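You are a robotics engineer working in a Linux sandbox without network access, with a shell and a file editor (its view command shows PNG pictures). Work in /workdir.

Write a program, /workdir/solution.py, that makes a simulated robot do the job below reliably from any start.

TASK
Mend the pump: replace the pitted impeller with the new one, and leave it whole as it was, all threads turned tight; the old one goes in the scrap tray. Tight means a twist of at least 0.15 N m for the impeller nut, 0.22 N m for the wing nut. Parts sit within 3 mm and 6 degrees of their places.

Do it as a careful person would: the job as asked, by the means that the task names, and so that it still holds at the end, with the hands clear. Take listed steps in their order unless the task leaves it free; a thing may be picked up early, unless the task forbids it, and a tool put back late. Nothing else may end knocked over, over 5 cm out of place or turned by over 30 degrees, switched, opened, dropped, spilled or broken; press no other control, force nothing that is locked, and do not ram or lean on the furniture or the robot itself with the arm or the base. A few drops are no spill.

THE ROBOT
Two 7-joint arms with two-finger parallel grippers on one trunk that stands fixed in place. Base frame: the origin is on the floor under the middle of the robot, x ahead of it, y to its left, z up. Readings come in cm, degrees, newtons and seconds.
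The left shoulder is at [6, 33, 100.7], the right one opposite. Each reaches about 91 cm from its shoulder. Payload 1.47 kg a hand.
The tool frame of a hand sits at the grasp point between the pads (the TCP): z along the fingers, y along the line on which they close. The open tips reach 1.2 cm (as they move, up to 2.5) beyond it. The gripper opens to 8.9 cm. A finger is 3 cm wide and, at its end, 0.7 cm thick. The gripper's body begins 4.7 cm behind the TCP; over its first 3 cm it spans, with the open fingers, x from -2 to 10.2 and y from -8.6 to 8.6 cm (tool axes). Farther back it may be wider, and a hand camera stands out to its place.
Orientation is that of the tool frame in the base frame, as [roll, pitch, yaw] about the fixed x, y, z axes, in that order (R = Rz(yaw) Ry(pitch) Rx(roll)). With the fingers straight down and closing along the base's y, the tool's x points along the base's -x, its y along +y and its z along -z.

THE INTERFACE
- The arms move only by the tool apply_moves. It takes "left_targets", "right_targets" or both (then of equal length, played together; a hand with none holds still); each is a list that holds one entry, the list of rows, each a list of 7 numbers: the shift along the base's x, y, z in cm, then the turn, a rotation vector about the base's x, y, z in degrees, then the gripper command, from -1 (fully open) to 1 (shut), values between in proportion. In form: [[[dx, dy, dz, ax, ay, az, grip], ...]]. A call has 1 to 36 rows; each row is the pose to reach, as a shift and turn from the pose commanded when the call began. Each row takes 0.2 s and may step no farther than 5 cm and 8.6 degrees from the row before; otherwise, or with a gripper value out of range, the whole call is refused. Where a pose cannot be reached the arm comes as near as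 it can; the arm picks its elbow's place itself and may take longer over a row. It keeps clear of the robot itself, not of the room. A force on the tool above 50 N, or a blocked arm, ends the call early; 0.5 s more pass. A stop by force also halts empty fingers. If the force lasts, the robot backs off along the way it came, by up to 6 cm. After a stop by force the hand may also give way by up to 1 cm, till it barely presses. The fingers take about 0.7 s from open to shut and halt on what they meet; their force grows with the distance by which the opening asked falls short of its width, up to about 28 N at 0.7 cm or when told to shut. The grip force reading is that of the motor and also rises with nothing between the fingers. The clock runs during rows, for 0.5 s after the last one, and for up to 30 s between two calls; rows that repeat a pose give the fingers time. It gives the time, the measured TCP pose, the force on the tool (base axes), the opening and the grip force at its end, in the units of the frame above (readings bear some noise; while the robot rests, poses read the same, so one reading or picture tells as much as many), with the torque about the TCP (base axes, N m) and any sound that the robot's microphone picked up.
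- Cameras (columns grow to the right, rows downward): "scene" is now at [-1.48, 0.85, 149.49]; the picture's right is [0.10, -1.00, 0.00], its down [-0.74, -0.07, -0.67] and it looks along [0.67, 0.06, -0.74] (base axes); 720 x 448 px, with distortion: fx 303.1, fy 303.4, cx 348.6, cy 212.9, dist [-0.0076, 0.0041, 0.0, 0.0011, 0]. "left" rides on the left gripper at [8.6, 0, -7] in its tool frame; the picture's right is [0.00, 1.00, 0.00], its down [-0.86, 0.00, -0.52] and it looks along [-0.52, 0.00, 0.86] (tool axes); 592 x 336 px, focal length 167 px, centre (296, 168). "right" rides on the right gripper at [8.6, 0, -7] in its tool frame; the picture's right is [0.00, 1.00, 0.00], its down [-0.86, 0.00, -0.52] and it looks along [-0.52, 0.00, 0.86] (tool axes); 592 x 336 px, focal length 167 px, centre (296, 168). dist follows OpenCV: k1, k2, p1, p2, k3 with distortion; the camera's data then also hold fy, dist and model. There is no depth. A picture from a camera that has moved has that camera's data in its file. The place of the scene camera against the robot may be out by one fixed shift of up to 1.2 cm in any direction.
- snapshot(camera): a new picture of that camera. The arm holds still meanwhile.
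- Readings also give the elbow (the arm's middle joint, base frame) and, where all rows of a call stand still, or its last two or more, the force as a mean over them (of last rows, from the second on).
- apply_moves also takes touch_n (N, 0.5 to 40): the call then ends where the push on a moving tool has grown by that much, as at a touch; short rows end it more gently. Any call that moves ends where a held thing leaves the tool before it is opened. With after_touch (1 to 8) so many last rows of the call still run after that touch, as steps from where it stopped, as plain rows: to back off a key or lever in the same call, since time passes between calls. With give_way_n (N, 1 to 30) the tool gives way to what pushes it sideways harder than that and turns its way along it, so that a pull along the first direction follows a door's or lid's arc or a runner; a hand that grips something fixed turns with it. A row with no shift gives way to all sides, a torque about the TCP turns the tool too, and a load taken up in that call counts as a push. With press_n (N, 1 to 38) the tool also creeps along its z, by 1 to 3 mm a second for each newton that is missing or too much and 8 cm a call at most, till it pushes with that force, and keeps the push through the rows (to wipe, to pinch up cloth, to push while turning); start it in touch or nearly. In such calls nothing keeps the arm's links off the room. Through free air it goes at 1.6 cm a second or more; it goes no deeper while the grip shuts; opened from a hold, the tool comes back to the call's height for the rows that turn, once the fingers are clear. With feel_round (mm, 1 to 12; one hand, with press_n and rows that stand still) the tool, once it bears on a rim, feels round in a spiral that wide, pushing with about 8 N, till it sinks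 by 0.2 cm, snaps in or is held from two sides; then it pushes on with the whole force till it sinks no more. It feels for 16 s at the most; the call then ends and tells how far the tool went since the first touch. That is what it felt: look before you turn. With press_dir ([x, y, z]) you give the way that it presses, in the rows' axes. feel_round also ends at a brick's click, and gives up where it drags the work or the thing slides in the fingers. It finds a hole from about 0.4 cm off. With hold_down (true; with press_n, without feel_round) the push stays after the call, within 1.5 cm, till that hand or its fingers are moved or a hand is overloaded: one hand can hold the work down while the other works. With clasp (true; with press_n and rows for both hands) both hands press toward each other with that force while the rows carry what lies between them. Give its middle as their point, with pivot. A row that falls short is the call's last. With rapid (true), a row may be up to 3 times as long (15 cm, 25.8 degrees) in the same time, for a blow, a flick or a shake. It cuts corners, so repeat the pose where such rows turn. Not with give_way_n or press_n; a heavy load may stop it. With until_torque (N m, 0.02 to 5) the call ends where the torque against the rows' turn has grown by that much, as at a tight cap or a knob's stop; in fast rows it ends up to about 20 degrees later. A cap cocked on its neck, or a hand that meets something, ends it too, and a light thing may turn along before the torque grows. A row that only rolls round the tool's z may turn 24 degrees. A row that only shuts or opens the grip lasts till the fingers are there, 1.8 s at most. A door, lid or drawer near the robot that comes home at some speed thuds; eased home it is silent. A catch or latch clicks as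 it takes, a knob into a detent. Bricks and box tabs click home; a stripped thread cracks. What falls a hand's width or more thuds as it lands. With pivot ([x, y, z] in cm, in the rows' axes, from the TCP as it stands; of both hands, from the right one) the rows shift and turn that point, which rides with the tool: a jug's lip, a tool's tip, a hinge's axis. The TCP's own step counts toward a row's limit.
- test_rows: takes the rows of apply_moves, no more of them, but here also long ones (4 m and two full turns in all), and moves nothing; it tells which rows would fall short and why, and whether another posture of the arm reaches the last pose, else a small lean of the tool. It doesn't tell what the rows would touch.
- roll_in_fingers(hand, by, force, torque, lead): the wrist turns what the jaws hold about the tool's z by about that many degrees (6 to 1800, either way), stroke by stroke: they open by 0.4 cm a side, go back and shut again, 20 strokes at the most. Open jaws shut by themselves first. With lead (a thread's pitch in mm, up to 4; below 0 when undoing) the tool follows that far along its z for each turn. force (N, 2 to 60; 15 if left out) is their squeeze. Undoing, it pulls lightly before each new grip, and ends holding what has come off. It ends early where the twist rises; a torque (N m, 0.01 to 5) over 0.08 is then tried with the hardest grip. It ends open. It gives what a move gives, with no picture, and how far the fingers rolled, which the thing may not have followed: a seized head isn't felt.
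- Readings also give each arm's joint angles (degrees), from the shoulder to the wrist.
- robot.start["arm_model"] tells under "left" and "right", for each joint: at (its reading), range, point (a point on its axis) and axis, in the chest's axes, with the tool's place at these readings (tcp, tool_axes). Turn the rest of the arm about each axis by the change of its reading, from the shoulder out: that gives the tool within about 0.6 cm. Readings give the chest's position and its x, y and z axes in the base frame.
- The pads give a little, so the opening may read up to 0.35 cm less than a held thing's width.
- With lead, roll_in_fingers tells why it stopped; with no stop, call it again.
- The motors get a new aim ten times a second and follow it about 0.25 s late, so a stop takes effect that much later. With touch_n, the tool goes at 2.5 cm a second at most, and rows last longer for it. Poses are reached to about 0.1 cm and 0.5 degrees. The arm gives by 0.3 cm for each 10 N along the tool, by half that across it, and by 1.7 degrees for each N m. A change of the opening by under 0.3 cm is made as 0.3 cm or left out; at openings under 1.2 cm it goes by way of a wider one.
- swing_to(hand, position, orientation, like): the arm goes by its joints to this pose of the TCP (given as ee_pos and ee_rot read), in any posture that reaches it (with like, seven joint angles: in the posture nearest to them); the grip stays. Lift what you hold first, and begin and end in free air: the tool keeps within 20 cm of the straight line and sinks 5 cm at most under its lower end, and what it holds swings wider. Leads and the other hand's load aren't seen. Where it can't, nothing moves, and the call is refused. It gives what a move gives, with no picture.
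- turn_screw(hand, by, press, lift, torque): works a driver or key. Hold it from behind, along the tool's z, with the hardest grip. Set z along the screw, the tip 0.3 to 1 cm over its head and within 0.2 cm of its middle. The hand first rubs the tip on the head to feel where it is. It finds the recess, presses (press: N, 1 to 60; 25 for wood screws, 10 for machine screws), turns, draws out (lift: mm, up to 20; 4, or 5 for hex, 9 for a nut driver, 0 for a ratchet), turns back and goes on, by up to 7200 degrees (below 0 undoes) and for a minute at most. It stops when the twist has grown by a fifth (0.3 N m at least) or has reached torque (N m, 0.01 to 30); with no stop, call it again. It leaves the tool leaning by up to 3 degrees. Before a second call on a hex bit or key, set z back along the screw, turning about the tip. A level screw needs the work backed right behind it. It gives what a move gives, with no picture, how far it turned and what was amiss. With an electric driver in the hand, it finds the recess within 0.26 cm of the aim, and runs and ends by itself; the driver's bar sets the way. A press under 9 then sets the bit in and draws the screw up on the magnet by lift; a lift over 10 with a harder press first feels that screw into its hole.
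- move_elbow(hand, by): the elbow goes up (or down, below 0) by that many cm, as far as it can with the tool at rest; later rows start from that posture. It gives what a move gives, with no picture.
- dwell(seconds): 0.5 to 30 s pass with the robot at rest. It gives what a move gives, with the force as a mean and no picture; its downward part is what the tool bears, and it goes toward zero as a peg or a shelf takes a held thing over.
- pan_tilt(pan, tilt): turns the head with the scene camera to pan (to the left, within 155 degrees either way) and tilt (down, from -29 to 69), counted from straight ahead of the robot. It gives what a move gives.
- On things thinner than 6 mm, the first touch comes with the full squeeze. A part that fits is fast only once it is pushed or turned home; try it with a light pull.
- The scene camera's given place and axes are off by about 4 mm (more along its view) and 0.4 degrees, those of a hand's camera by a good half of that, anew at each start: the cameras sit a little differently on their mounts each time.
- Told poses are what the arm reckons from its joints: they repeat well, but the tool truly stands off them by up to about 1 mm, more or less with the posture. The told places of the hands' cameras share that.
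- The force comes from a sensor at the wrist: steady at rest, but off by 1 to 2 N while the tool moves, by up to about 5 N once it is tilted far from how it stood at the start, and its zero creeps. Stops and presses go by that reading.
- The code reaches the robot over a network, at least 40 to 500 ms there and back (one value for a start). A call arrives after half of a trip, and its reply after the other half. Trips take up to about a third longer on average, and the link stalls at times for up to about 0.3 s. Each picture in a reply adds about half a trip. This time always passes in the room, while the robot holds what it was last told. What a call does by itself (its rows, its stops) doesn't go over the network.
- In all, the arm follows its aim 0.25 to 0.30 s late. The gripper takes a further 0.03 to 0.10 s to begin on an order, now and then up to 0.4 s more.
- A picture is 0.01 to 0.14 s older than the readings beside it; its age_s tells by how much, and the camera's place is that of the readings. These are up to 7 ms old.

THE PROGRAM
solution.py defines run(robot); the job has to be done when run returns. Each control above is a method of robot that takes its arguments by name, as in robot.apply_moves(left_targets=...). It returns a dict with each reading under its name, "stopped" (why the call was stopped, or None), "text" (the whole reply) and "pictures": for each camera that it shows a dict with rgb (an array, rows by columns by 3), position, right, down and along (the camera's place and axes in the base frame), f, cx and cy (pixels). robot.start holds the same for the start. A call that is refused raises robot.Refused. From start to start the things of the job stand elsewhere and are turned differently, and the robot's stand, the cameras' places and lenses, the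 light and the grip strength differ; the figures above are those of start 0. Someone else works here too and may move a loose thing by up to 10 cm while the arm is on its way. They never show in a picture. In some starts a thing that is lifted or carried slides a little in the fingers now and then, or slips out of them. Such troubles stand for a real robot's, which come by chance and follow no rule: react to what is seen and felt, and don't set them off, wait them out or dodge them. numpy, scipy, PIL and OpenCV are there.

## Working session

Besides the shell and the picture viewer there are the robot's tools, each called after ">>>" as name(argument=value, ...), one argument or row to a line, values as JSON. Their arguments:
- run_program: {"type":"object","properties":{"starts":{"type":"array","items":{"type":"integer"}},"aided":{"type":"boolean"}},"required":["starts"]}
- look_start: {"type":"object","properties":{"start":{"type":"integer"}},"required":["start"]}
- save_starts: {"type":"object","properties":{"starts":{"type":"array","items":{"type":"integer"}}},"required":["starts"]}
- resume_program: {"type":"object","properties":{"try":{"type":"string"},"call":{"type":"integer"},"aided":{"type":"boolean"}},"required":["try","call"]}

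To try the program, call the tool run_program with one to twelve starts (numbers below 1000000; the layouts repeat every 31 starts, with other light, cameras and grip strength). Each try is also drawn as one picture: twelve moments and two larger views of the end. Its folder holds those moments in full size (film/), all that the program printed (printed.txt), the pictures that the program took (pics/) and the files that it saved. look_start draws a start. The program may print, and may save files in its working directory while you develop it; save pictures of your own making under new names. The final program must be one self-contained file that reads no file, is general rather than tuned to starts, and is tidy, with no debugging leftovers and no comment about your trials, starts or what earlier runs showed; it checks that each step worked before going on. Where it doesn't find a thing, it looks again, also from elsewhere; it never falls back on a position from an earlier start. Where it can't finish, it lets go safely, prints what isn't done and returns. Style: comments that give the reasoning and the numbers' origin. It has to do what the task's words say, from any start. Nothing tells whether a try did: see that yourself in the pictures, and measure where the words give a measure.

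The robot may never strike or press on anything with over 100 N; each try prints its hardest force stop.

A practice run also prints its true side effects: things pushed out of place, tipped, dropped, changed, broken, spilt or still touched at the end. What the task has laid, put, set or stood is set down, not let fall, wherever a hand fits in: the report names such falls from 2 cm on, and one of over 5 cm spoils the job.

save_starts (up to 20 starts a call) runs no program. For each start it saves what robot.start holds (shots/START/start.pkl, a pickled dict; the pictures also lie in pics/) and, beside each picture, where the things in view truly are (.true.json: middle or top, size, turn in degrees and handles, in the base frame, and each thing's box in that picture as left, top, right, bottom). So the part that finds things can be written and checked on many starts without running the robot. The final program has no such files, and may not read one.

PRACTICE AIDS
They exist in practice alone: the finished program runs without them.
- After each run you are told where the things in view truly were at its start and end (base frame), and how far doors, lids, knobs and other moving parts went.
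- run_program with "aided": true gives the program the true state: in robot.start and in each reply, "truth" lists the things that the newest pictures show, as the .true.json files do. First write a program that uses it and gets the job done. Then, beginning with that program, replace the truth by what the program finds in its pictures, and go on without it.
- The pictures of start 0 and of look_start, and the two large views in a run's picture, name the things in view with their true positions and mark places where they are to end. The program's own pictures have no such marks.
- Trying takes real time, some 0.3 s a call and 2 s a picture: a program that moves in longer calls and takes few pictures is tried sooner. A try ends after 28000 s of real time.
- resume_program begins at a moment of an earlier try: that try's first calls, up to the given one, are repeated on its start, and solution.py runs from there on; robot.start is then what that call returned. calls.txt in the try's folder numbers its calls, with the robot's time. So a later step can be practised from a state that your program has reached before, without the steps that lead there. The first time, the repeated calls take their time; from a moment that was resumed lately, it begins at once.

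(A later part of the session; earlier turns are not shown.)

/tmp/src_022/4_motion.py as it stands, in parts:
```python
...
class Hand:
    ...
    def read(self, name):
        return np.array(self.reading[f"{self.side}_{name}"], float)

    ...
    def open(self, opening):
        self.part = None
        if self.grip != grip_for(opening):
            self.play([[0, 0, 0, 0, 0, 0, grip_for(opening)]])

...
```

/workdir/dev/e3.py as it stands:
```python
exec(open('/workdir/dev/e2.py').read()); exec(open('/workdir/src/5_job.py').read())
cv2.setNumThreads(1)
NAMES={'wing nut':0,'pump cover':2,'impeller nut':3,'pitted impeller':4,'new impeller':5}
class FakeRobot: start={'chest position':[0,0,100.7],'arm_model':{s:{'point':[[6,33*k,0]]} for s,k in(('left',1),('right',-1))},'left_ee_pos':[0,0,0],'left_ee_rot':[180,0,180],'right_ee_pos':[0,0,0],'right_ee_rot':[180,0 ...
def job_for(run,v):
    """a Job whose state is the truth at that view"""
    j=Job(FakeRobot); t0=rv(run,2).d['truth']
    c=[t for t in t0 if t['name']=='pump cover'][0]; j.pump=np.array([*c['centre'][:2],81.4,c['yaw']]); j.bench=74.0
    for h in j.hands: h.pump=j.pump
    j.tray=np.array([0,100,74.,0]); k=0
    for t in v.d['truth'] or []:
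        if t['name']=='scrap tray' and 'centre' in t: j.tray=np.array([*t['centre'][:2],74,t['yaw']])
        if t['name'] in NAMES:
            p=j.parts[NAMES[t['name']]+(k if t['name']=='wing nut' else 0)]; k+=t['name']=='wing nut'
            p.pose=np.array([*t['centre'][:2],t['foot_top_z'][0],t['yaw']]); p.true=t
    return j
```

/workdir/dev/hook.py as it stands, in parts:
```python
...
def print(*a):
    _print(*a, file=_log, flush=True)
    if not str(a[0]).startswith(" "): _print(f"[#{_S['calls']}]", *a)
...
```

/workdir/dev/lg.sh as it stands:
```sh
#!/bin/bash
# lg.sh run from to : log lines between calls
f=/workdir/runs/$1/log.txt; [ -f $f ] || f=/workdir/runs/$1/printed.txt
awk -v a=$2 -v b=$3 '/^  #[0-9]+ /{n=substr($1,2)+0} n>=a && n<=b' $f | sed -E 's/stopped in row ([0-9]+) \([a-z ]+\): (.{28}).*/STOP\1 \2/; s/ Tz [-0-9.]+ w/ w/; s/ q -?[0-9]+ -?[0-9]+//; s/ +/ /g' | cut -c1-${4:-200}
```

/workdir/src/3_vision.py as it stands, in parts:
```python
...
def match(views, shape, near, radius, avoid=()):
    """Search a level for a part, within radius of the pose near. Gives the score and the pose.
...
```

>>> run_program(
  starts=[58,59,60,61,31,32,37,40,41,44,33,42],
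  aided=true,
)

```text
start 58: the program ran to its end; ended at 1160 s after 444 calls; force stops 0; side effects: none; picture: runs/024_start58/film.png
truly, at the start (base frame, cm): new impeller middle [69.0, -20.7, 75.3], turned -75.0 degrees; pump cover middle [68.0, 5.0, 83.2], turned -90.0 degrees; impeller nut middle [68.0, 5.0, 83.2], turned -90.0 degrees; wing nut middle [68.0, 11.8, 83.4], turned -90.0 degrees; wing nut middle [68.0, -1.8, 83.4], turned -90.0 degrees; scrap tray top [67.3, 23.7, 74.4], turned -84.0 degrees; scrap tray middle [67.3, 23.7, 75.5], turned -84.0 degrees
truly, at the end (base frame, cm): pump cover middle [68.0, 5.0, 83.2], turned -90.0 degrees; impeller nut middle [68.0, 5.0, 83.2], turned -60.0 degrees; wing nut middle [68.0, 11.8, 83.4], turned 84.0 degrees; wing nut middle [68.0, -1.8, 83.4], turned 125.0 degrees; pitted impeller middle [67.3, 23.7, 75.7], turned -90.0 degrees; scrap tray top [67.3, 23.7, 74.4], turned -84.0 degrees; scrap tray middle [67.3, 23.7, 75.5], turned -84.0 degrees
[#444] The pump is mended.
[#444] END t 1159.9

start 59: the program ran to its end; ended at 935 s after 424 calls; force stops 0; side effects: none; picture: runs/024_start59/film.png
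truly, at the start (base frame, cm): new impeller middle [65.0, -12.6, 75.3], turned 112.0 degrees; pump cover middle [68.0, 0.0, 83.2], turned -90.0 degrees; impeller nut middle [68.0, 0.0, 83.2], turned -90.0 degrees; wing nut middle [68.0, 6.8, 83.4], turned -90.0 degrees; wing nut middle [68.0, -6.8, 83.4], turned -90.0 degrees; scrap tray top [67.2, 25.2, 74.4], turned -77.0 degrees
truly, at the end (base frame, cm): pump cover middle [68.1, 0.0, 83.2], turned -90.0 degrees; wing nut middle [68.0, 6.8, 83.4], turned 78.0 degrees; wing nut middle [68.0, -6.8, 83.4], turned 125.0 degrees; pitted impeller middle [66.9, 25.1, 75.7], turned -90.0 degrees; scrap tray top [67.2, 25.2, 74.4], turned -77.0 degrees; scrap tray middle [67.2, 25.2, 75.5], turned -77.0 degrees
[#424] The pump is mended.
[#424] END t 934.9

start 60: the program ran to its end; ended at 1099 s after 501 calls; force stops 0; side effects: none; picture: runs/024_start60/film.png
truly, at the start (base frame, cm): new impeller middle [58.0, -4.3, 75.3], turned -69.0 degrees; pump cover middle [68.0, -5.0, 83.2], turned -90.0 degrees; wing nut middle [68.0, 1.8, 83.4], turned -90.0 degrees; wing nut middle [68.0, -11.8, 83.4], turned -90.0 degrees; scrap tray top [66.9, 21.2, 74.4], turned -52.0 degrees
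truly, at the end (base frame, cm): pump cover middle [68.1, -5.0, 83.2], turned -90.0 degrees; wing nut middle [68.0, 1.8, 83.4], turned 74.0 degrees; wing nut middle [68.0, -11.8, 83.4], turned 115.0 degrees; pitted impeller middle [67.1, 21.2, 75.7], turned -105.0 degrees; scrap tray top [66.9, 21.2, 74.4], turned -52.0 degrees; scrap tray middle [66.9, 21.2, 75.5], turned -52.0 degrees
[#266] Trouble in the step 'tighten the impeller nut': it slipped out of the fingers.
[#437] Trouble in the step 'tighten a wing nut': it slipped out of the fingers.
[#501] The pump is mended.
[#501] END t 1098.7

start 61: the program ran to its end; ended at 1072 s after 426 calls; force stops 0; side effects: none; picture: runs/024_start61/film.png
truly, at the start (base frame, cm): new impeller middle [63.8, -26.5, 75.3], turned -54.0 degrees; pump cover middle [68.0, 0.0, 83.2], turned -90.0 degrees; wing nut middle [68.0, 6.8, 83.4], turned -90.0 degrees; wing nut middle [68.0, -6.8, 83.4], turned -90.0 degrees; scrap tray top [69.5, 17.0, 74.4], turned -114.0 degrees; scrap tray middle [69.5, 17.0, 75.5], turned -114.0 degrees
truly, at the end (base frame, cm): pump cover middle [68.1, 0.0, 83.2], turned -90.0 degrees; wing nut middle [68.0, 6.8, 83.4], turned 74.0 degrees; wing nut middle [68.0, -6.8, 83.4], turned 120.0 degrees; pitted impeller middle [69.3, 16.9, 75.7], turned -90.0 degrees; scrap tray top [69.5, 17.0, 74.4], turned -114.0 degrees
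[#129] Trouble in the step 'take off the cover': it slipped out of the fingers.
[#179] Trouble in the step 'put the pitted impeller in the scrap tray': it slipped out of the fingers.
[#426] The pump is mended.
[#426] END t 1072.0

start 31: the program ran to its end; ended at 985 s after 427 calls; force stops 0; side effects: none; picture: runs/024_start31/film.png
truly, at the start (base frame, cm): new impeller middle [58.0, -19.8, 75.3], turned -58.0 degrees; pump cover middle [68.0, 5.0, 83.2], turned -90.0 degrees; wing nut middle [68.0, 11.8, 83.4], turned -90.0 degrees; wing nut middle [68.0, -1.8, 83.4], turned -90.0 degrees; scrap tray top [64.1, 23.8, 74.4], turned -69.0 degrees; scrap tray middle [64.1, 23.8, 75.5], turned -69.0 degrees
truly, at the end (base frame, cm): pump cover middle [68.1, 5.0, 83.2], turned -90.0 degrees; impeller nut middle [68.0, 5.0, 83.2], turned -66.0 degrees; wing nut middle [68.0, 11.8, 83.4], turned 81.0 degrees; wing nut middle [68.0, -1.8, 83.4], turned 123.0 degrees; pitted impeller middle [63.9, 23.6, 75.7], turned -90.0 degrees; scrap tray top [64.1, 23.8, 74.4], turned -69.0 degrees; scrap tray middle [64.1, 23.8, 75.5], turned -69.0 degrees
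[#427] The pump is mended.
[#427] END t 985.3

start 32: the program ran to its end; ended at 1051 s after 489 calls; force stops 0; side effects: none; picture: runs/024_start32/film.png
truly, at the start (base frame, cm): new impeller middle [72.8, -17.4, 75.3], turned 173.0 degrees; pump cover middle [68.0, 10.0, 83.2], turned -90.0 degrees; wing nut middle [68.0, 16.8, 83.4], turned -90.0 degrees; wing nut middle [68.0, 3.2, 83.4], turned -90.0 degrees; scrap tray top [63.6, 30.2, 74.4], turned -115.0 degrees; scrap tray middle [63.6, 30.2, 75.5], turned -115.0 degrees
truly, at the end (base frame, cm): pump cover middle [68.1, 10.0, 83.2], turned -90.0 degrees; impeller nut middle [68.0, 10.0, 83.2], turned -57.0 degrees; wing nut middle [68.0, 16.8, 83.4], turned 89.0 degrees; wing nut middle [68.0, 3.2, 83.4], turned 71.0 degrees; pitted impeller middle [63.7, 30.0, 75.7], turned -92.0 degrees; scrap tray top [63.6, 30.2, 74.4], turned -115.0 degrees; scrap tray middle [63.6, 30.2, 75.5], turned -115.0 degrees
[#110] Trouble in the step 'take off the cover': it slipped out of the fingers.
[#173] Trouble in the step 'put the pitted impeller in the scrap tray': it slipped out of the fingers.
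[#211] Trouble in the step 'fit the new impeller': it slipped out of the fingers.
[#225] Trouble in the step 'fit the new impeller': it is not where it was.
[#489] The pump is mended.
[#489] END t 1051.1

start 37: the program ran to its end; ended at 947 s after 412 calls; force stops 0; side effects: none; picture: runs/024_start37/film.png
truly, at the start (base frame, cm): new impeller middle [58.5, -17.2, 75.3], turned 35.0 degrees; pump cover middle [68.0, 0.0, 83.2], turned -90.0 degrees; wing nut middle [68.0, 6.8, 83.4], turned -90.0 degrees; wing nut middle [68.0, -6.8, 83.4], turned -90.0 degrees; scrap tray top [65.4, 16.8, 74.4], turned -24.0 degrees
truly, at the end (base frame, cm): pump cover middle [67.9, 0.0, 83.2], turned -90.0 degrees; impeller nut middle [68.0, 0.0, 83.2], turned 167.0 degrees; wing nut middle [68.0, 6.8, 83.4], turned 81.0 degrees; wing nut middle [68.0, -6.8, 83.4], turned 120.0 degrees; pitted impeller middle [65.6, 16.9, 75.7], turned -60.0 degrees; scrap tray top [65.4, 16.8, 74.4], turned -24.0 degrees; scrap tray middle [65.4, 16.8, 75.5], turned -24.0 degrees
[#412] The pump is mended.
[#412] END t 946.6

start 40: the program ran to its end; ended at 1012 s after 448 calls; force stops 0; side effects: none; picture: runs/024_start40/film.png
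truly, at the start (base frame, cm): new impeller middle [57.4, -2.0, 75.3], turned -79.0 degrees; pump cover middle [68.0, 0.0, 83.2], turned -90.0 degrees; impeller nut middle [68.0, 0.0, 83.2], turned -90.0 degrees; wing nut middle [68.0, 6.8, 83.4], turned -90.0 degrees; wing nut middle [68.0, -6.8, 83.4], turned -90.0 degrees; scrap tray top [71.5, 26.8, 74.4], turned -124.0 degrees
truly, at the end (base frame, cm): pump cover middle [68.1, 0.0, 83.2], turned -90.0 degrees; impeller nut middle [68.0, 0.0, 83.2], turned -75.0 degrees; wing nut middle [68.0, 6.8, 83.4], turned 79.0 degrees; wing nut middle [68.0, -6.8, 83.4], turned 123.0 degrees; pitted impeller middle [71.7, 26.8, 75.7], turned -90.0 degrees; scrap tray top [71.5, 26.8, 74.4], turned -124.0 degrees; scrap tray middle [71.5, 26.8, 75.5], turned -124.0 degrees
[#448] The pump is mended.
[#448] END t 1011.7

start 41: the program ran to its end; ended at 758 s after 335 calls; force stops 0; side effects: none; picture: runs/024_start41/film.png
truly, at the start (base frame, cm): new impeller middle [68.6, -24.9, 75.3], turned -157.0 degrees; pump cover middle [68.0, 10.0, 83.2], turned -90.0 degrees; wing nut middle [68.0, 16.8, 83.4], turned -90.0 degrees; wing nut middle [68.0, 3.2, 83.4], turned -90.0 degrees; scrap tray top [62.7, 24.8, 74.4], turned -12.0 degrees; scrap tray middle [62.7, 24.8, 75.5], turned -12.0 degrees
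truly, at the end (base frame, cm): pump cover middle [68.1, 10.0, 83.2], turned -90.0 degrees; impeller nut middle [68.0, 10.0, 83.2], turned -48.0 degrees; wing nut middle [52.0, 14.4, 75.1], turned -153.0 degrees; wing nut middle [60.2, -2.5, 75.1], turned -66.0 degrees; pitted impeller middle [62.6, 24.6, 75.7], turned -150.0 degrees; scrap tray top [62.7, 24.8, 74.4], turned -12.0 degrees; scrap tray middle [62.7, 24.8, 75.5], turned -12.0 degrees
[#56] Trouble in the step 'take off a wing nut': it slipped out of the fingers.
[#109] Trouble in the step 'take off the cover': it slipped out of the fingers.
[#319] Trouble in the step 'tighten a wing nut': the hand found no way to it.
[#326] Trouble in the step 'tighten a wing nut': the hand found no way to it.
[#328] Trouble in the step 'tighten a wing nut': the hand found no way to it.
[#330] Trouble in the step 'tighten a wing nut': the hand found no way to it.
[#332] Trouble in the step 'tighten a wing nut': the hand found no way to it.
[#334] Trouble in the step 'tighten a wing nut': the hand found no way to it.
[#335] Not done: tighten a wing nut; tighten a wing nut.
[#335] END t 758.3

start 44: the program ran to its end; ended at 1000 s after 426 calls; force stops 0; side effects: none; picture: runs/024_start44/film.png
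truly, at the start (base frame, cm): new impeller middle [56.0, -9.2, 75.3], turned 10.0 degrees; pump cover middle [68.0, -10.0, 83.2], turned -90.0 degrees; impeller nut middle [68.0, -10.0, 83.2], turned -90.0 degrees; wing nut middle [68.0, -3.2, 83.4], turned -90.0 degrees; wing nut middle [68.0, -16.8, 83.4], turned -90.0 degrees; scrap tray top [70.1, 18.6, 74.4], turned -84.0 degrees; scrap tray middle [70.1, 18.6, 75.5], turned -84.0 degrees
truly, at the end (base frame, cm): pump cover middle [68.0, -9.9, 83.2], turned -90.0 degrees; impeller nut middle [68.0, -10.0, 83.2], turned -62.0 degrees; wing nut middle [68.0, -3.2, 83.4], turned 123.0 degrees; wing nut middle [68.0, -16.8, 83.4], turned 112.0 degrees; pitted impeller middle [70.0, 18.4, 75.7], turned -90.0 degrees; scrap tray top [70.1, 18.6, 74.4], turned -84.0 degrees
[#426] The pump is mended.
[#426] END t 999.6

start 33: the program ran to its end; ended at 1147 s after 465 calls; force stops 0; side effects: none; picture: runs/024_start33/film.png
truly, at the start (base frame, cm): new impeller middle [67.2, -23.6, 75.3], turned 14.0 degrees; pump cover middle [68.0, 0.0, 83.2], turned -90.0 degrees; wing nut middle [68.0, 6.8, 83.4], turned -90.0 degrees; wing nut middle [68.0, -6.8, 83.4], turned -90.0 degrees; scrap tray top [61.7, 19.3, 74.4], turned -55.0 degrees; scrap tray middle [61.7, 19.3, 75.5], turned -55.0 degrees
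truly, at the end (base frame, cm): pump cover middle [68.0, 0.1, 83.2], turned -90.0 degrees; impeller nut middle [68.0, 0.0, 83.2], turned -75.0 degrees; wing nut middle [68.0, 6.8, 83.4], turned 78.0 degrees; wing nut middle [68.0, -6.8, 83.4], turned 115.0 degrees; pitted impeller middle [61.6, 19.1, 75.7], turned -75.0 degrees; scrap tray top [61.7, 19.3, 74.4], turned -55.0 degrees; scrap tray middle [61.7, 19.3, 75.5], turned -55.0 degrees
[#223] Trouble in the step 'tighten the impeller nut': it slipped out of the fingers.
[#314] Trouble in the step 'fit the cover': it slipped out of the fingers.
[#465] The pump is mended.
[#465] END t 1146.4

start 42: the program ran to its end; ended at 938 s after 423 calls; force stops 0; side effects: none; picture: runs/024_start42/film.png
truly, at the start (base frame, cm): new impeller middle [56.0, -6.5, 75.3], turned -6.0 degrees; pump cover middle [68.0, 0.0, 83.2], turned -90.0 degrees; impeller nut middle [68.0, 0.0, 83.2], turned -90.0 degrees; wing nut middle [68.0, 6.8, 83.4], turned -90.0 degrees; wing nut middle [68.0, -6.8, 83.4], turned -90.0 degrees; scrap tray top [68.0, 20.0, 74.4], turned -143.0 degrees; scrap tray middle [68.0, 20.0, 75.5], turned -143.0 degrees
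truly, at the end (base frame, cm): pump cover middle [68.1, 0.0, 83.2], turned -90.0 degrees; impeller nut middle [68.0, 0.0, 83.2], turned -75.0 degrees; wing nut middle [68.0, 6.8, 83.4], turned 75.0 degrees; wing nut middle [68.0, -6.8, 83.4], turned 123.0 degrees; pitted impeller middle [68.1, 19.8, 75.7], turned -90.0 degrees; scrap tray top [68.0, 20.0, 74.4], turned -143.0 degrees; scrap tray middle [68.0, 20.0, 75.5], turned -143.0 degrees
[#423] The pump is mended.
[#423] END t 937.7
```

```bash
cd /workdir; dev/lg.sh 024_start41 50 64 190; echo ......; dev/lg.sh 024_start41 104 120 190; echo .....; dev/lg.sh 024_start41 312 328 190
```

```text
 #50 138 take_off>lift_off>unscrew>regrip l n11 [ 0. 0. -0.35 -180. ] -> [68.01, 3.21, 85.84] [180.0, 0.0, -90.0] F[0.0, -0.2, 0.4] w 1.61 g 27.4 
 #51 140 take_off>lift_off>unscrew l n8 [ 0. 0. 0.41 180. ] -> [67.97, 3.13, 86.27] [-180.0, -0.1, 90.2] F[-0.2, -0.9, 0.2] w 1.61 g 27.5 
 T wing nut [68.0, 3.1] foot 83.5 yaw 83.0 tilt 0
 #52 142 take_off>lift_off>unscrew l n5 [0. 0. 1.2 0. ] {'touch_n': 4} -> [67.99, 3.25, 87.52] [-180.0, 0.1, 90.1] F[-0.3, 0.0, -0.3] w 1.61 g 28.0 
 T wing nut [68.0, 3.3] foot 84.7 yaw 83.0 tilt 0
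 #53 143 take_off>lift_off>rise l n1 [ 0. 0. 2.07 -0. ] -> [68.01, 3.19, 89.57] [-180.0, 0.1, 90.1] F[0.0, -0.2, -0.2] w 1.61 g 28.0 
 T wing nut [68.0, 3.2] foot 86.8 yaw 83.0 tilt 0
 #54 VIEW 8 take_off>park>overview
 match v8 TRAY near [ 62.83 24.98 74.06 -15. ] r14 -> 0.58 [62.83 24.64 74.06 -7.5 ]
 #55 148 take_off>park>set_down>travel l n18 [ -4.96 -3.38 0. -90. ] -> [63.06, -0.22, 89.58] [-179.9, -0.1, 0.3] F[-0.2, 0.0, -0.5] w 1.61 g 27.9 
 T wing nut [63.1, -0.2] foot 86.8 yaw -6.0 tilt 0
 #56 151 take_off>park>set_down>travel l n18 [ -4.96 -3.38 0. -90. ] -> [59.09, -2.83, 89.53] [-179.9, 0.2, -70.7] F[-0.1, -0.2, 0.5] w 0.0 g 22.2 STOP13 the held thing left the tool
 T wing nut [60.2, -2.5] foot 74.0 yaw -66.0 tilt 0
Trouble in the step 'take off a wing nut': it slipped out of the fingers.
 #57 152 let_go l n1 [0. 0. 0. 0.] -> [59.09, -2.84, 89.57] [-179.8, 0.2, -70.6] F[0.0, -0.3, 0.2] w 3.41 g 0.0 
 #58 153 search>travel l n1 [ 0. 0. 0.04 -0. ] -> [59.09, -2.84, 89.57] [-179.8, 0.2, -70.6] F[0.0, -0.2, 0.2] w 3.41 g 0.1 
 #59 154 search l n1 [0. 0. 0. 0.] -> [59.09, -2.84, 89.57] [-179.8, 0.2, -70.6] F[0.1, 0.0, 0.3] w 8.89 g 0.1 
 #60 VIEW 9 search
 match v9 WING_NUT near [ 59.04 -2.8 74.06 2430.14] r13 -> 0.82 [ 60.1 -2.31 74.06 2452.64]
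 match v9 WING_NUT near [ 60.1 -2.31 74.06 2452.64] r1.5 -> 0.82 [ 60.16 -2.37 74.06 2452.64]
 fit v9 WING_NUT from [ 60.16 -2.37 74.06 2452.64] -> [ 60.17 -2.34 74.06 2453.86] q 0.83 
 #61 158 take_off>lift_off>grasp_on_pump>travel l n9 [ 8.86 19.66 0.02 -19.2 ] -> [67.95, 16.78, 89.57] [-179.9, 0.2, -89.8] F[0.0, -0.2, 0.0] w 8.89 g 0.1 
 #62 159 take_off>lift_off>grasp_on_pump l n1 [0. 0. 0. 0.] -> [67.95, 16.86, 89.59] [-179.9, 0.2, -89.8] F[0.1, 0.0, 0.1] w 4.6 g 0.0 
 T pitted impeller [68.0, 10.0] foot 79.8 yaw -90.0 tilt 0
 #63 VIEW 10 take_off>lift_off>grasp_on_pump
 match v10 WING_NUT near [67.9 16.87 82.36 90.1 ] r0.1 -> 0.54 [67.96 16.93 82.36 90.1 ]
 fit v10 WING_NUT from [67.9 16.87 82.36 90.1 ] -> [67.91 16.87 82.4 89.19] q 0.88 
 fit v10 WING_NUT from [67.91 16.87 82.4 89.19] -> [67.91 16.87 82.4 89.23] q 0.88 
 match v10 WING_NUT near [67.9 16.87 82.76 90.1 ] r0.1 -> 0.51 [67.96 16.74 82.76 90.1 ]
 fit v10 WING_NUT from [67.9 16.87 82.76 90.1 ] -> [67.91 16.86 82.54 89.21] q 0.82 
 fit v10 WING_NUT from [67.91 16.86 82.54 89.21] -> [67.91 16.86 82.45 89.12] q 0.86 
 match v10 WING_NUT near [67.9 16.87 83.16 90.1 ] r0.1 -> 0.45 [67.96 16.74 83.16 90.1 ]
 fit v10 WING_NUT from [67.9 16.87 83.16 90.1 ] -> [67.91 16.86 82.75 89.55] q 0.57 
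 fit v10 WING_NUT from [67.91 16.86 82.75 89.55] -> [67.91 16.86 82.54 89.21] q 0.83 
 #64 161 take_off>lift_off>grasp_on_pump l n1 [ 0.01 -0.03 -0.97 -0.87] -> [67.94, 16.75, 88.69] [-179.9, 0.2, -90.8] F[0.0, -0.2, 0.4] w 4.6 g 0.0 
......
 #104 284 take_off>lift_off>grasp_on_pump l n1 [0. 0. 0. 0.] -> [67.91, 9.98, 89.55] [180.0, 0.1, -0.1] F[-0.1, 0.1, 0.3] w 5.57 g 0.1 
 #105 VIEW 13 take_off>lift_off>grasp_on_pump
 match v13 COVER near [67.91 10.07 81.46 90.1 ] r0.1 -> 0.87 [67.91 10.07 81.46 90.1 ]
 fit v13 COVER from [67.91 10.07 81.46 90.1 ] -> [67.9 10.07 81.48 90.14] q 0.94 
 fit v13 COVER from [67.9 10.07 81.48 90.14] -> [67.9 10.07 81.47 90.13] q 0.94 
 match v13 COVER near [67.91 10.07 81.86 90.1 ] r0.1 -> 0.89 [68.18 10.07 81.86 90.1 ]
 fit v13 COVER from [67.91 10.07 81.86 90.1 ] -> [67.91 10.07 81.48 90.13] q 0.94 
 fit v13 COVER from [67.91 10.07 81.48 90.13] -> [67.9 10.07 81.47 90.14] q 0.94 
 match v13 COVER near [67.91 10.07 82.26 90.1 ] r0.1 -> 0.86 [68.18 10.07 82.26 90.1 ]
 fit v13 COVER from [67.91 10.07 82.26 90.1 ] -> [67.91 10.07 81.49 90.12] q 0.94 
 fit v13 COVER from [67.91 10.07 81.49 90.12] -> [67.9 10.07 81.47 90.14] q 0.94 
 match v13 COVER near [67.91 10.07 82.66 90.1 ] r0.1 -> 0.81 [68.18 10.07 82.66 90.1 ]
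 fit v13 COVER from [67.91 10.07 82.66 90.1 ] -> [67.91 10.07 81.5 90.09] q 0.94 
 fit v13 COVER from [67.91 10.07 81.5 90.09] -> [67.9 10.07 81.47 90.14] q 0.94 
 #106 285 take_off>lift_off>grasp_on_pump l n1 [ 0.06 -0. -0.61 0.03] -> [67.97, 10.01, 89.06] [179.9, 0.1, -0.1] F[-0.3, -0.1, 0.2] w 5.57 g 0.0 
 #107 288 take_off>lift_off>grasp_on_pump l n8 [ 0. 0. -3.5 0. ] {'touch_n': 6} -> [67.99, 10.0, 85.44] [179.9, 0.1, -0.1] F[0.1, -0.1, -0.2] w 5.57 g 0.1 
 #108 289 take_off>lift_off>grasp_on_pump l n1 [0. 0. 0. 0.] -> [67.96, 10.02, 85.41] [180.0, 0.2, 0.3] F[0.3, -0.4, 0.1] w 4.2 g 27.7 
 #109 291 take_off>lift_off l n5 [0. 0. 2.25 0. ] {'touch_n': 20} -> [68.03, 10.04, 87.74] [180.0, 0.0, 0.4] F[-0.2, -0.1, 0.2] w 0.0 g 22.9 STOP5 the held thing left the tool
 T pump cover [68.0, 10.1] foot 81.4 yaw -90.0 tilt 0
Trouble in the step 'take off the cover': it slipped out of the fingers.
 #110 293 let_go l n1 [0. 0. 0. 0.] -> [68.03, 10.07, 87.74] [180.0, 0.0, 0.4] F[0.0, -0.2, 0.3] w 3.41 g 0.1 
 #111 294 let_go>rise l n1 [ 0. 0. 1.83 -0. ] -> [68.06, 10.06, 89.58] [180.0, -0.1, 0.4] F[-0.1, -0.1, 0.8] w 3.41 g 0.1 
 #112 295 search>travel l n1 [ 0. 0. 0. -0.] -> [68.03, 10.03, 89.52] [180.0, 0.0, 0.4] F[0.2, -0.2, 0.0] w 3.41 g 0.0 
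 #113 296 search l n1 [0. 0. 0. 0.] -> [68.03, 10.03, 89.53] [180.0, 0.0, 0.4] F[0.2, -0.1, 0.1] w 8.89 g 0.0 
 #114 VIEW 14 search
 match v14 COVER near [67.91 10.07 81.46 90.13] r0.1 -> 0.87 [67.91 10.07 81.46 90.13]
 fit v14 COVER from [67.91 10.07 81.46 90.13] -> [67.91 10.09 81.45 89.96] q 0.95 
 fit v14 COVER from [67.91 10.09 81.45 89.96] -> [67.92 10.1 81.46 89.96] q 0.95 
 match v14 COVER near [67.91 10.07 81.86 90.13] r0.1 -> 0.89 [68.18 10.07 81.86 90.13]
 fit v14 COVER from [67.91 10.07 81.86 90.13] -> [67.92 10.09 81.46 89.97] q 0.95 
 fit v14 COVER from [67.92 10.09 81.46 89.97] -> [67.92 10.1 81.46 89.96] q 0.96 
 match v14 COVER near [67.91 10.07 82.26 90.13] r0.1 -> 0.85 [68.18 10.07 82.26 90.13]
 fit v14 COVER from [67.91 10.07 82.26 90.13] -> [67.92 10.09 81.47 89.96] q 0.95 
 fit v14 COVER from [67.92 10.09 81.47 89.96] -> [67.92 10.1 81.46 89.97] q 0.96 
 match v14 COVER near [67.91 10.07 82.66 90.13] r0.1 -> 0.79 [68.18 10.07 82.66 90.13]
 fit v14 COVER from [67.91 10.07 82.66 90.13] -> [67.92 10.09 81.48 89.94] q 0.95 
 fit v14 COVER from [67.92 10.09 81.48 89.94] -> [67.92 10.1 81.46 89.97] q 0.95 
 #115 298 take_off>lift_off>grasp_on_pump>travel l n1 [-0.05 -0.03 0.01 -0.44] -> [68.03, 10.03, 89.52] [-180.0, 0.0, -0.1] F[0.0, -0.1, 0.1] w 8.89 g 0.0 
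 #116 299 take_off>lift_off>grasp_on_pump l n1 [0. 0. 0. 0.] -> [67.94, 10.06, 89.56] [-180.0, 0.0, -0.1] F[0.1, -0.2, 0.0] w 5.48 g 0.0 
 #117 VIEW 15 take_off>lift_off>grasp_on_pump
 match v15 COVER near [67.91 10.07 81.46 89.96] r0.1 -> 0.88 [67.91 10.07 81.46 89.96]
 fit v15 COVER from [67.91 10.07 81.46 89.96] -> [67.92 10.09 81.43 89.72] q 0.95 
 fit v15 COVER from [67.92 10.09 81.43 89.72] -> [67.92 10.1 81.43 89.81] q 0.95 
 match v15 COVER near [67.91 10.07 81.86 89.96] r0.1 -> 0.89 [68.18 10.07 81.86 89.96]
 fit v15 COVER from [67.91 10.07 81.86 89.96] -> [67.92 10.09 81.44 89.72] q 0.95 
 fit v15 COVER from [67.92 10.09 81.44 89.72] -> [67.92 10.1 81.43 89.81] q 0.95 
 match v15 COVER near [67.91 10.07 82.26 89.96] r0.1 -> 0.86 [68.18 10.07 82.26 89.96]
 fit v15 COVER from [67.91 10.07 82.26 89.96] -> [67.92 10.09 81.45 89.71] q 0.95 
 fit v15 COVER from [67.92 10.09 81.45 89.71] -> [67.92 10.1 81.43 89.81] q 0.95 
 match v15 COVER near [67.91 10.07 82.66 89.96] r0.1 -> 0.80 [68.18 10.07 82.66 89.96]
 fit v15 COVER from [67.91 10.07 82.66 89.96] -> [67.92 10.09 81.46 89.71] q 0.95 
 fit v15 COVER from [67.92 10.09 81.46 89.71] -> [67.92 10.1 81.44 89.81] q 0.95 
 #118 301 take_off>lift_off>grasp_on_pump l n1 [ 0.03 -0.03 -0.58 -0.15] -> [68.0, 9.96, 89.07] [-180.0, -0.1, -0.1] F[-0.1, -0.3, 0.0] w 5.48 g 0.1 
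 #119 303 take_off>lift_off>grasp_on_pump l n8 [ 0. 0. -3.5 0. ] {'touch_n': 6} -> [68.04, 9.96, 85.51] [-180.0, 0.0, -0.1] F[-0.2, -0.4, -0.2] w 5.48 g 0.1 
 #120 305 take_off>lift_off>grasp_on_pump l n1 [0. 0. 0. 0.] -> [68.03, 9.99, 85.49] [-180.0, 0.0, -0.1] F[-0.2, 0.8, 0.0] w 4.2 g 27.7 
.....
 #312 727 put_on>fetch>pick_up>rise l n5 [ 0. 0. 11.5 0. ] -> [57.97, 45.96, 89.56] [180.0, 0.2, 0.0] F[-0.1, 0.5, -3.0] w 4.2 g 27.2 
 T pump cover [58.1, 46.0] foot 85.5 yaw -90.0 tilt 0
 #313 730 put_on>travel l n15 [ 9.96 -35.93 0. 0.14] -> [67.95, 10.02, 89.55] [-179.9, -0.1, 0.0] F[-0.1, -0.1, -3.0] w 4.2 g 27.6 
 T pump cover [68.1, 10.0] foot 85.4 yaw -90.0 tilt 0
 #314 VIEW 44 put_on>measure_hold
 fit v44 COVER from [67.87 10.08 85.55 90.1 ] -> [67.95 10.09 85.5 89.93] q 0.73 
 fit v44 COVER from [67.87 10.08 85.15 90.1 ] -> [67.94 10.09 85.5 89.95] q 0.73 
 fit v44 COVER from [67.87 10.08 84.75 90.1 ] -> [67.94 10.09 85.49 89.95] q 0.73 
 #315 732 put_on>offer l n1 [-0.03 -0.01 -1.49 0.17] -> [67.91, 10.07, 88.01] [-179.9, -0.1, 0.1] F[0.2, 0.2, -3.5] w 4.2 g 28.1 
 T pump cover [68.1, 10.1] foot 83.9 yaw -90.0 tilt 0
 #316 736 put_on l n12 [ 0. 0. -2.85 0. ] {'touch_n': 6} -> [67.91, 10.07, 85.48] [-180.0, -0.1, 0.1] F[-0.6, 0.0, -2.1] w 4.2 g 27.6 STOP12 the force on the tool change
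 T pump cover [68.1, 10.1] foot 81.4 yaw -90.0 tilt 0
 #317 737 put_on>inspect l n1 [0. 0. 0. 0.] -> [67.92, 10.06, 85.5] [-180.0, -0.1, 0.0] F[-0.2, 0.1, -0.3] w 5.52 g 0.0 
 T pump cover [68.1, 10.0] foot 81.4 yaw -90.0 tilt 0
 #318 738 put_on>inspect l n2 [ 0. 0. 3.5 -0. ] -> [67.92, 10.05, 88.98] [-180.0, -0.1, 0.1] F[0.3, 0.2, -0.2] w 5.52 g 0.2 
 #319 VIEW 45 put_on>inspect
 match v45 COVER near [67.91 10.07 81.46 90.1 ] r0.1 -> 0.87 [67.91 10.07 81.46 90.1 ]
 fit v45 COVER from [67.91 10.07 81.46 90.1 ] -> [67.93 10.08 81.44 89.93] q 0.92 
 fit v45 COVER from [67.93 10.08 81.44 89.93] -> [67.94 10.09 81.45 89.98] q 0.93 
 match v45 COVER near [67.91 10.07 81.86 90.1 ] r0.1 -> 0.89 [68.18 10.07 81.86 90.1 ]
 fit v45 COVER from [67.91 10.07 81.86 90.1 ] -> [67.93 10.08 81.45 89.93] q 0.92 
 fit v45 COVER from [67.93 10.08 81.45 89.93] -> [67.94 10.09 81.46 89.98] q 0.93 
 match v45 COVER near [67.91 10.07 82.26 90.1 ] r0.1 -> 0.84 [68.18 10.07 82.26 90.1 ]
 fit v45 COVER from [67.91 10.07 82.26 90.1 ] -> [67.93 10.08 81.46 89.94] q 0.92 
 fit v45 COVER from [67.93 10.08 81.46 89.94] -> [67.94 10.09 81.46 89.98] q 0.94 
 match v45 COVER near [67.91 10.07 82.66 90.1 ] r0.1 -> 0.79 [68.18 10.07 82.66 90.1 ]
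 fit v45 COVER from [67.91 10.07 82.66 90.1 ] -> [67.93 10.08 81.47 89.93] q 0.92 
 fit v45 COVER from [67.93 10.08 81.47 89.93] -> [67.94 10.09 81.46 89.99] q 0.94 
Trouble in the step 'tighten a wing nut': the hand found no way to it.
 #320 740 let_go l n1 [0. 0. 0. 0.] -> [67.91, 10.03, 88.95] [-180.0, -0.1, 0.0] F[-0.1, 0.0, -0.4] w 5.52 g 0.0 
 #321 740 let_go>rise l n1 [0. 0. 0.58 0. ] -> [67.86, 10.03, 89.57] [-180.0, -0.1, 0.1] F[-0.1, 0.1, -0.4] w 5.52 g 0.1 
 #322 742 search>travel l n1 [ 0. 0. 0. -0.] -> [67.86, 10.03, 89.55] [-180.0, -0.1, 0.0] F[-0.2, 0.3, -0.4] w 5.52 g 0.0 
 #323 743 search l n1 [0. 0. 0. 0.] -> [67.89, 10.02, 89.56] [-180.0, -0.1, 0.0] F[-0.2, -0.2, -0.1] w 8.89 g 0.0 
 #324 VIEW 46 search
 match v46 WING_NUT near [ 67.83 10.05 74.06 2453.86] r13 -> 0.49 [ 65.15 -2.14 74.06 2536.36]
 match v46 WING_NUT near [ 65.15 -2.14 74.06 2536.36] r1.5 -> 0.49 [ 64.71 -2.14 74.06 2521.36]
 fit v46 WING_NUT from [ 64.71 -2.14 74.06 2521.36] -> [ 64.71 -2.14 74.06 2521.36] q 0.00 
 #325 745 search>travel l n3 [ 0.09 -6.78 -0. -5.29] -> [68.03, 3.2, 89.47] [180.0, -0.1, -4.9] F[-0.1, -0.2, 0.1] w 8.89 g 0.1 
 #326 VIEW 47 search
 match v47 WING_NUT near [ 67.92 3.27 82.36 2453.86] r0.1 -> -0.00 [ 67.8 3.33 82.36 2393.86]
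 match v47 WING_NUT near [ 67.92 3.27 82.76 2453.86] r0.1 -> 0.00 [ 67.8 3.2 82.76 2363.86]
 match v47 WING_NUT near [ 67.92 3.27 83.16 2453.86] r0.1 -> 0.00 [ 67.8 3.2 83.16 2363.86]
 match v47 WING_NUT near [ 67.96 3.24 74.06 2453.86] r13 -> 0.78 [ 60.16 -2.36 74.06 2453.86]
 match v47 WING_NUT near [ 60.16 -2.36 74.06 2453.86] r1.5 -> 0.81 [ 60.1 -2.36 74.06 2453.86]
 fit v47 WING_NUT from [ 60.1 -2.36 74.06 2453.86] -> [ 60.18 -2.37 74.06 2454.03] q 0.80 
Trouble in the step 'tighten a wing nut': the hand found no way to it.
 #327 747 search>travel l n1 [0. 0. 0.02 0. ] -> [67.98, 3.24, 89.57] [179.9, -0.1, -4.9] F[0.0, -0.1, -0.2] w 8.89 g 0.1 
 #328 VIEW 48 search
 match v48 WING_NUT near [ 67.92 3.27 82.36 2454.03] r0.1 -> 0.00 [ 67.8 3.2 82.36 2364.03]
 match v48 WING_NUT near [ 67.92 3.27 82.76 2454.03] r0.1 -> 0.00 [ 67.8 3.2 82.76 2364.03]
 match v48 WING_NUT near [ 67.92 3.27 83.16 2454.03] r0.1 -> 0.00 [ 67.8 3.2 83.16 2364.03]
 match v48 WING_NUT near [ 67.96 3.27 74.06 2454.03] r13 -> 0.78 [ 60.24 -2.42 74.06 2454.03]
 match v48 WING_NUT near [ 60.24 -2.42 74.06 2454.03] r1.5 -> 0.80 [ 60.18 -2.42 74.06 2454.03]
 fit v48 WING_NUT from [ 60.18 -2.42 74.06 2454.03] -> [ 60.21 -2.38 74.06 2454.16] q 0.80 
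Trouble in the step 'tighten a wing nut': the hand found no way to it.
```

View /workdir/runs/024_start41/film.png

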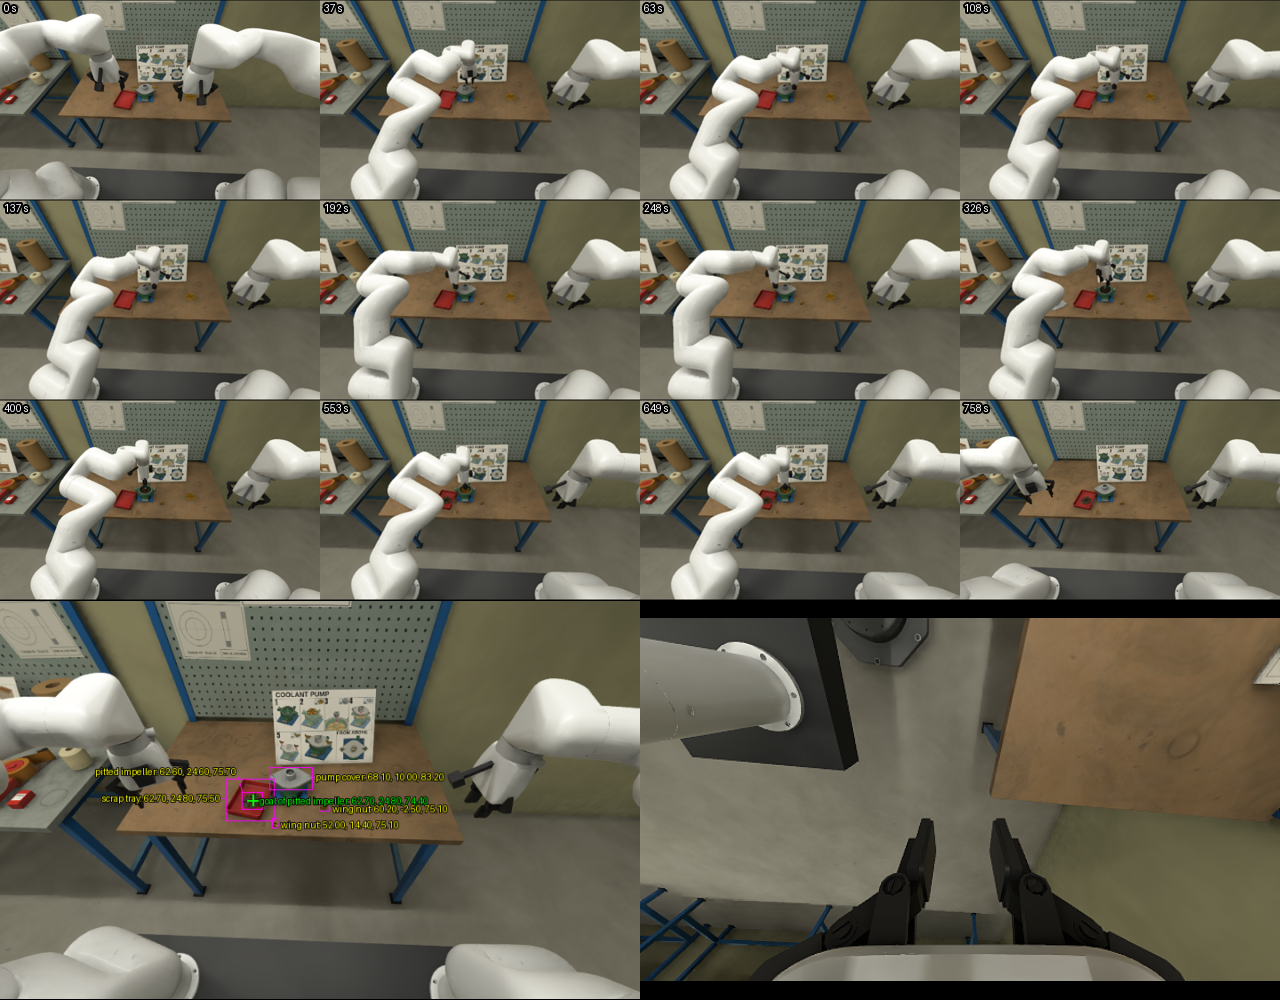

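```bash
cd /workdir; cat > dev/slips.py <<'E'
import sys,re,glob,os
for r in sorted(sum([glob.glob('/workdir/runs/'+a+'*') for a in sys.argv[1:]],[])):
    f=r+'/log.txt' if os.path.exists(r+'/log.txt') else r+'/printed.txt'
    L=open(f,errors='ignore').read().split('\n')
    for i,l in enumerate(L):
        if l.startswith('Trouble') and 'slipped' in l:
            j=max(k for k in range(i) if re.match(r'  #\d+ \d+ ',L[k]))
            print(os.path.basename(r),l[20:60]); print('    ',re.sub(r' +',' ',L[j])[:150])
            for k in L[j+1:j+14]:
                if re.match(r'\s+T ',k): print('        ',k.strip())
E
python3 dev/slips.py 017 018 022 024
```

```text
017_start0 'take off the impeller nut': it slipped 
      #169 468 take_off>park>set_down>travel l n26 [ -6.45 -0.54 0. -135. ] -> [65.95, 4.92, 89.52] [179.9, 0.1, 51.8] F[-0.3, -0.3, 0.0] Tz 0.01 w 0.0 g 2
         T impeller nut [65.5, 4.3] foot 79.9 yaw -91.0 tilt 90
017_start0 'fit the new impeller': it slipped out o
      #211 533 put_on>fetch>pick_up>rise r n5 [ 0. 0. 11.8 -0. ] -> [57.83, -19.64, 87.74] [180.0, -0.1, -105.0] F[0.9, 0.7, -0.4] Tz -0.02 w 0.0 g 22.4 q 
         T new impeller [57.7, -19.8] foot 74.0 yaw -60.0 tilt 0
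018_start11 'take off a wing nut': it slipped out of
      #107 321 take_off>lift_off>rise l n1 [ 0. 0. 2.07 -0. ] -> [68.01, 6.9, 89.45] [179.8, 0.2, 90.1] F[0.3, -0.7, -0.2] Tz 0.01 w 0.0 g 21.1 q -22 105 s
         T wing nut [68.0, 6.8] foot 83.0 yaw 82.0 tilt 0
018_start11 'tighten a wing nut': it slipped out of 
      #313 773 screw_on>fetch>pick_up>rise r n5 [ 0. 0. 12.73 0. ] -> [65.59, -15.53, 89.55] [-179.8, 0.1, -83.4] F[-0.7, 0.2, 0.4] Tz -0.02 w 0.0 g 20.4 q
         T wing nut [64.7, -16.0] foot 74.0 yaw -71.0 tilt 0
018_start2 'take off a wing nut': it slipped out of
      #111 304 take_off>lift_off>rise l n1 [ 0. 0. 2.08 -0. ] -> [67.96, 6.76, 89.5] [179.9, 0.0, 89.8] F[0.5, -0.3, 0.1] Tz -0.01 w 0.0 g 21.4 q -30 102 s
         T wing nut [68.0, 6.8] foot 83.0 yaw 89.0 tilt 0
018_start9 'tighten a wing nut': it slipped out of 
      #318 712 screw_on>fetch>pick_up>rise r n5 [ 0. 0. 12.73 0. ] -> [62.51, -14.12, 89.6] [-179.8, -0.1, -97.7] F[-0.4, 0.2, -0.7] Tz 0.0 w 0.0 g 22.8 q 
         T wing nut [62.4, -13.5] foot 73.6 yaw -115.0 tilt 26
         T wing nut [61.5, -13.7] foot 74.0 yaw -158.0 tilt 0
018_start9 'tighten a wing nut': it slipped out of 
      #377 798 screw_on>fetch>pick_up>rise r n5 [ 0. 0. 12.37 0. ] -> [58.76, -14.29, 88.74] [-179.9, -20.1, 21.7] F[-1.0, 0.6, 0.0] Tz -0.06 w 0.0 g 22.5 
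         T wing nut [59.8, -14.1] foot 74.0 yaw -148.0 tilt 0
022_start26 'tighten the impeller nut': it slipped o
      #235 509 screw_on>catch_thread>offer l n1 [ 0.01 0.03 0.95 -0. ] -> [67.95, -0.11, 88.51] [-179.9, 0.0, 92.1] F[0.0, 0.3, -0.8] Tz 0.0 w 0.0 g 22.4 q
         T impeller nut [68.0, 0.0] foot 83.0 yaw 36.0 tilt 0
024_start32 'take off the cover': it slipped out of 
      #110 279 take_off>lift_off>rise l n1 [ 0. 0. 1.85 -0. ] -> [68.08, 10.15, 89.69] [179.9, 0.0, 0.5] F[0.2, -0.1, 0.1] Tz 0.0 w 0.71 g 2.6 q -5 19 stop
         T pump cover [68.0, 9.9] foot 81.4 yaw -90.0 tilt 0
024_start32 'put the pitted impeller in the scrap tr
      #173 422 scrap>lift_off l n9 [0. 0. 3.85 0. ] {'touch_n': 20} -> [68.04, 10.15, 85.09] [179.8, 0.1, -80.5] F[0.7, -0.6, -0.2] Tz -0.01 w 0.75 g 27.8 
         T pitted impeller [68.0, 10.0] foot 79.8 yaw -92.0 tilt 0
024_start32 'fit the new impeller': it slipped out o
      #211 472 put_on>fetch>park>set_down>travel r n7 [-16.3 3.71 0. 0. ] -> [56.47, -14.1, 89.6] [180.0, -0.2, 133.7] F[-0.1, 0.0, -0.4] Tz -0.02 w 0.0 g 
         T new impeller [56.2, -13.7] foot 74.0 yaw -180.0 tilt 0
024_start33 'tighten the impeller nut': it slipped o
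      #223 557 screw_on>fetch>pick_up>rise r n5 [ 0. 0. 12.74 -0. ] -> [53.48, -1.87, 88.72] [179.9, 0.1, 165.1] F[-0.5, -0.2, 0.0] Tz -0.01 w 0.0 g 20.8 q
         T impeller nut [53.6, -1.8] foot 74.0 yaw 42.0 tilt 0
024_start33 'fit the cover': it slipped out of the f
      #314 777 put_on>fetch>pick_up>rise r n5 [ 0. 0. 11.5 -0. ] -> [60.92, -40.96, 88.77] [-179.9, 0.0, -0.2] F[-0.7, 0.2, -0.3] Tz -0.01 w 0.0 g 22.6 q -
         T pump cover [61.6, -40.9] foot 74.0 yaw -89.0 tilt 0
024_start41 'take off a wing nut': it slipped out of
      #56 151 take_off>park>set_down>travel l n18 [ -4.96 -3.38 0. -90. ] -> [59.09, -2.83, 89.53] [-179.9, 0.2, -70.7] F[-0.1, -0.2, 0.5] Tz 0.0 w 0.0 g 2
         T wing nut [60.2, -2.5] foot 74.0 yaw -66.0 tilt 0
         T pitted impeller [68.0, 10.0] foot 79.8 yaw -90.0 tilt 0
024_start41 'take off the cover': it slipped out of 
      #109 291 take_off>lift_off l n5 [0. 0. 2.25 0. ] {'touch_n': 20} -> [68.03, 10.04, 87.74] [180.0, 0.0, 0.4] F[-0.2, -0.1, 0.2] Tz 0.01 w 0.0 g 22.9 q
         T pump cover [68.0, 10.1] foot 81.4 yaw -90.0 tilt 0
024_start60 'tighten the impeller nut': it slipped o
      #266 567 screw_on>catch_thread>travel r n23 [ 6.51 5.18 0. 116.72] -> [60.01, -11.28, 89.55] [180.0, 0.2, 3.2] F[-0.3, 0.3, 0.2] Tz -0.01 w 0.0 g 22.
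         T impeller nut [60.3, -12.1] foot 74.0 yaw 139.0 tilt 0
024_start60 'tighten a wing nut': it slipped out of 
      #437 964 screw_on>fetch>pick_up>rise l n5 [ 0. 0. 12.73 0. ] -> [58.09, 8.5, 89.55] [179.9, 0.0, 83.8] F[-0.1, 0.0, 0.4] Tz -0.01 w 0.0 g 22.3 q 10 1
         T wing nut [59.4, 8.4] foot 74.1 yaw 85.0 tilt 1
         T wing nut [60.1, 8.3] foot 74.0 yaw 83.0 tilt 0
024_start61 'take off the cover': it slipped out of 
      #129 345 take_off>park>set_down r n3 [ 0. 0. -7. 0.] -> [59.53, -44.04, 82.5] [180.0, -0.1, 0.0] F[0.0, 0.3, -0.1] Tz 0.0 w 0.68 g 3.3 q -8 -15 stopp
         T pump cover [59.4, -44.0] foot 74.0 yaw -90.0 tilt 0
024_start61 'put the pitted impeller in the scrap tr
      #179 469 scrap>lift_off l n9 [0. 0. 3.85 0. ] {'touch_n': 20} -> [68.02, 0.03, 85.51] [180.0, -0.1, 31.8] F[-0.1, 0.2, 2.1] Tz 0.0 w 0.0 g 21.5 q 1 6
```

```bash
cd /workdir; python3 dev/t24.py; ls -la m.png
```

```text
023_start27 70 [51.6, 1.5, 74.8] [2.2, 2.2, 1.6] -84.0 180
023_start27 68 [51.6, 1.5, 74.8] [2.2, 2.2, 1.6] -84.0 180
023_start27 69 [51.6, 1.5, 74.8] [2.2, 2.2, 1.6] -84.0 180
023_start27 66 [54.9, -1.9, 74.8] [2.2, 2.2, 1.6] -178.0 0
023_start13 20 [63.9, -12.0, 82.2] [2.2, 2.2, 1.6] -95.0 180
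023_start3 25 [63.6, 6.0, 82.2] [2.2, 2.2, 1.6] 45.0 0
023_start1 31 [64.9, 9.4, 81.2] [2.2, 2.2, 1.6] -32.0 55
023_start1 32 [64.9, 9.4, 81.2] [2.2, 2.2, 1.6] -32.0 55
023_start28 23 [55.4, -16.3, 74.7] [3.8, 1.7, 2.3] 108.0 97
023_start28 13 [55.4, -16.3, 74.7] [3.8, 1.7, 2.3] 108.0 97
023_start30 17 [51.0, -23.9, 74.7] [3.8, 1.7, 2.3] -69.0 97
023_start7 20 [68.3, 3.2, 85.5] [16.0, 10.8, 3.6] -90.0 8
023_start29 19 [64.0, -13.4, 79.7] [16.0, 10.8, 3.6] -63.0 68
023_start4 19 [58.5, 14.4, 77.6] [16.0, 10.8, 3.6] -132.0 15
023_start5 24 [67.5, -6.0, 82.8] [7.6, 7.6, 2.6] 115.0 109
-rw-r--r-- 1 agent agent 1577024 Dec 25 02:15 m.png
```

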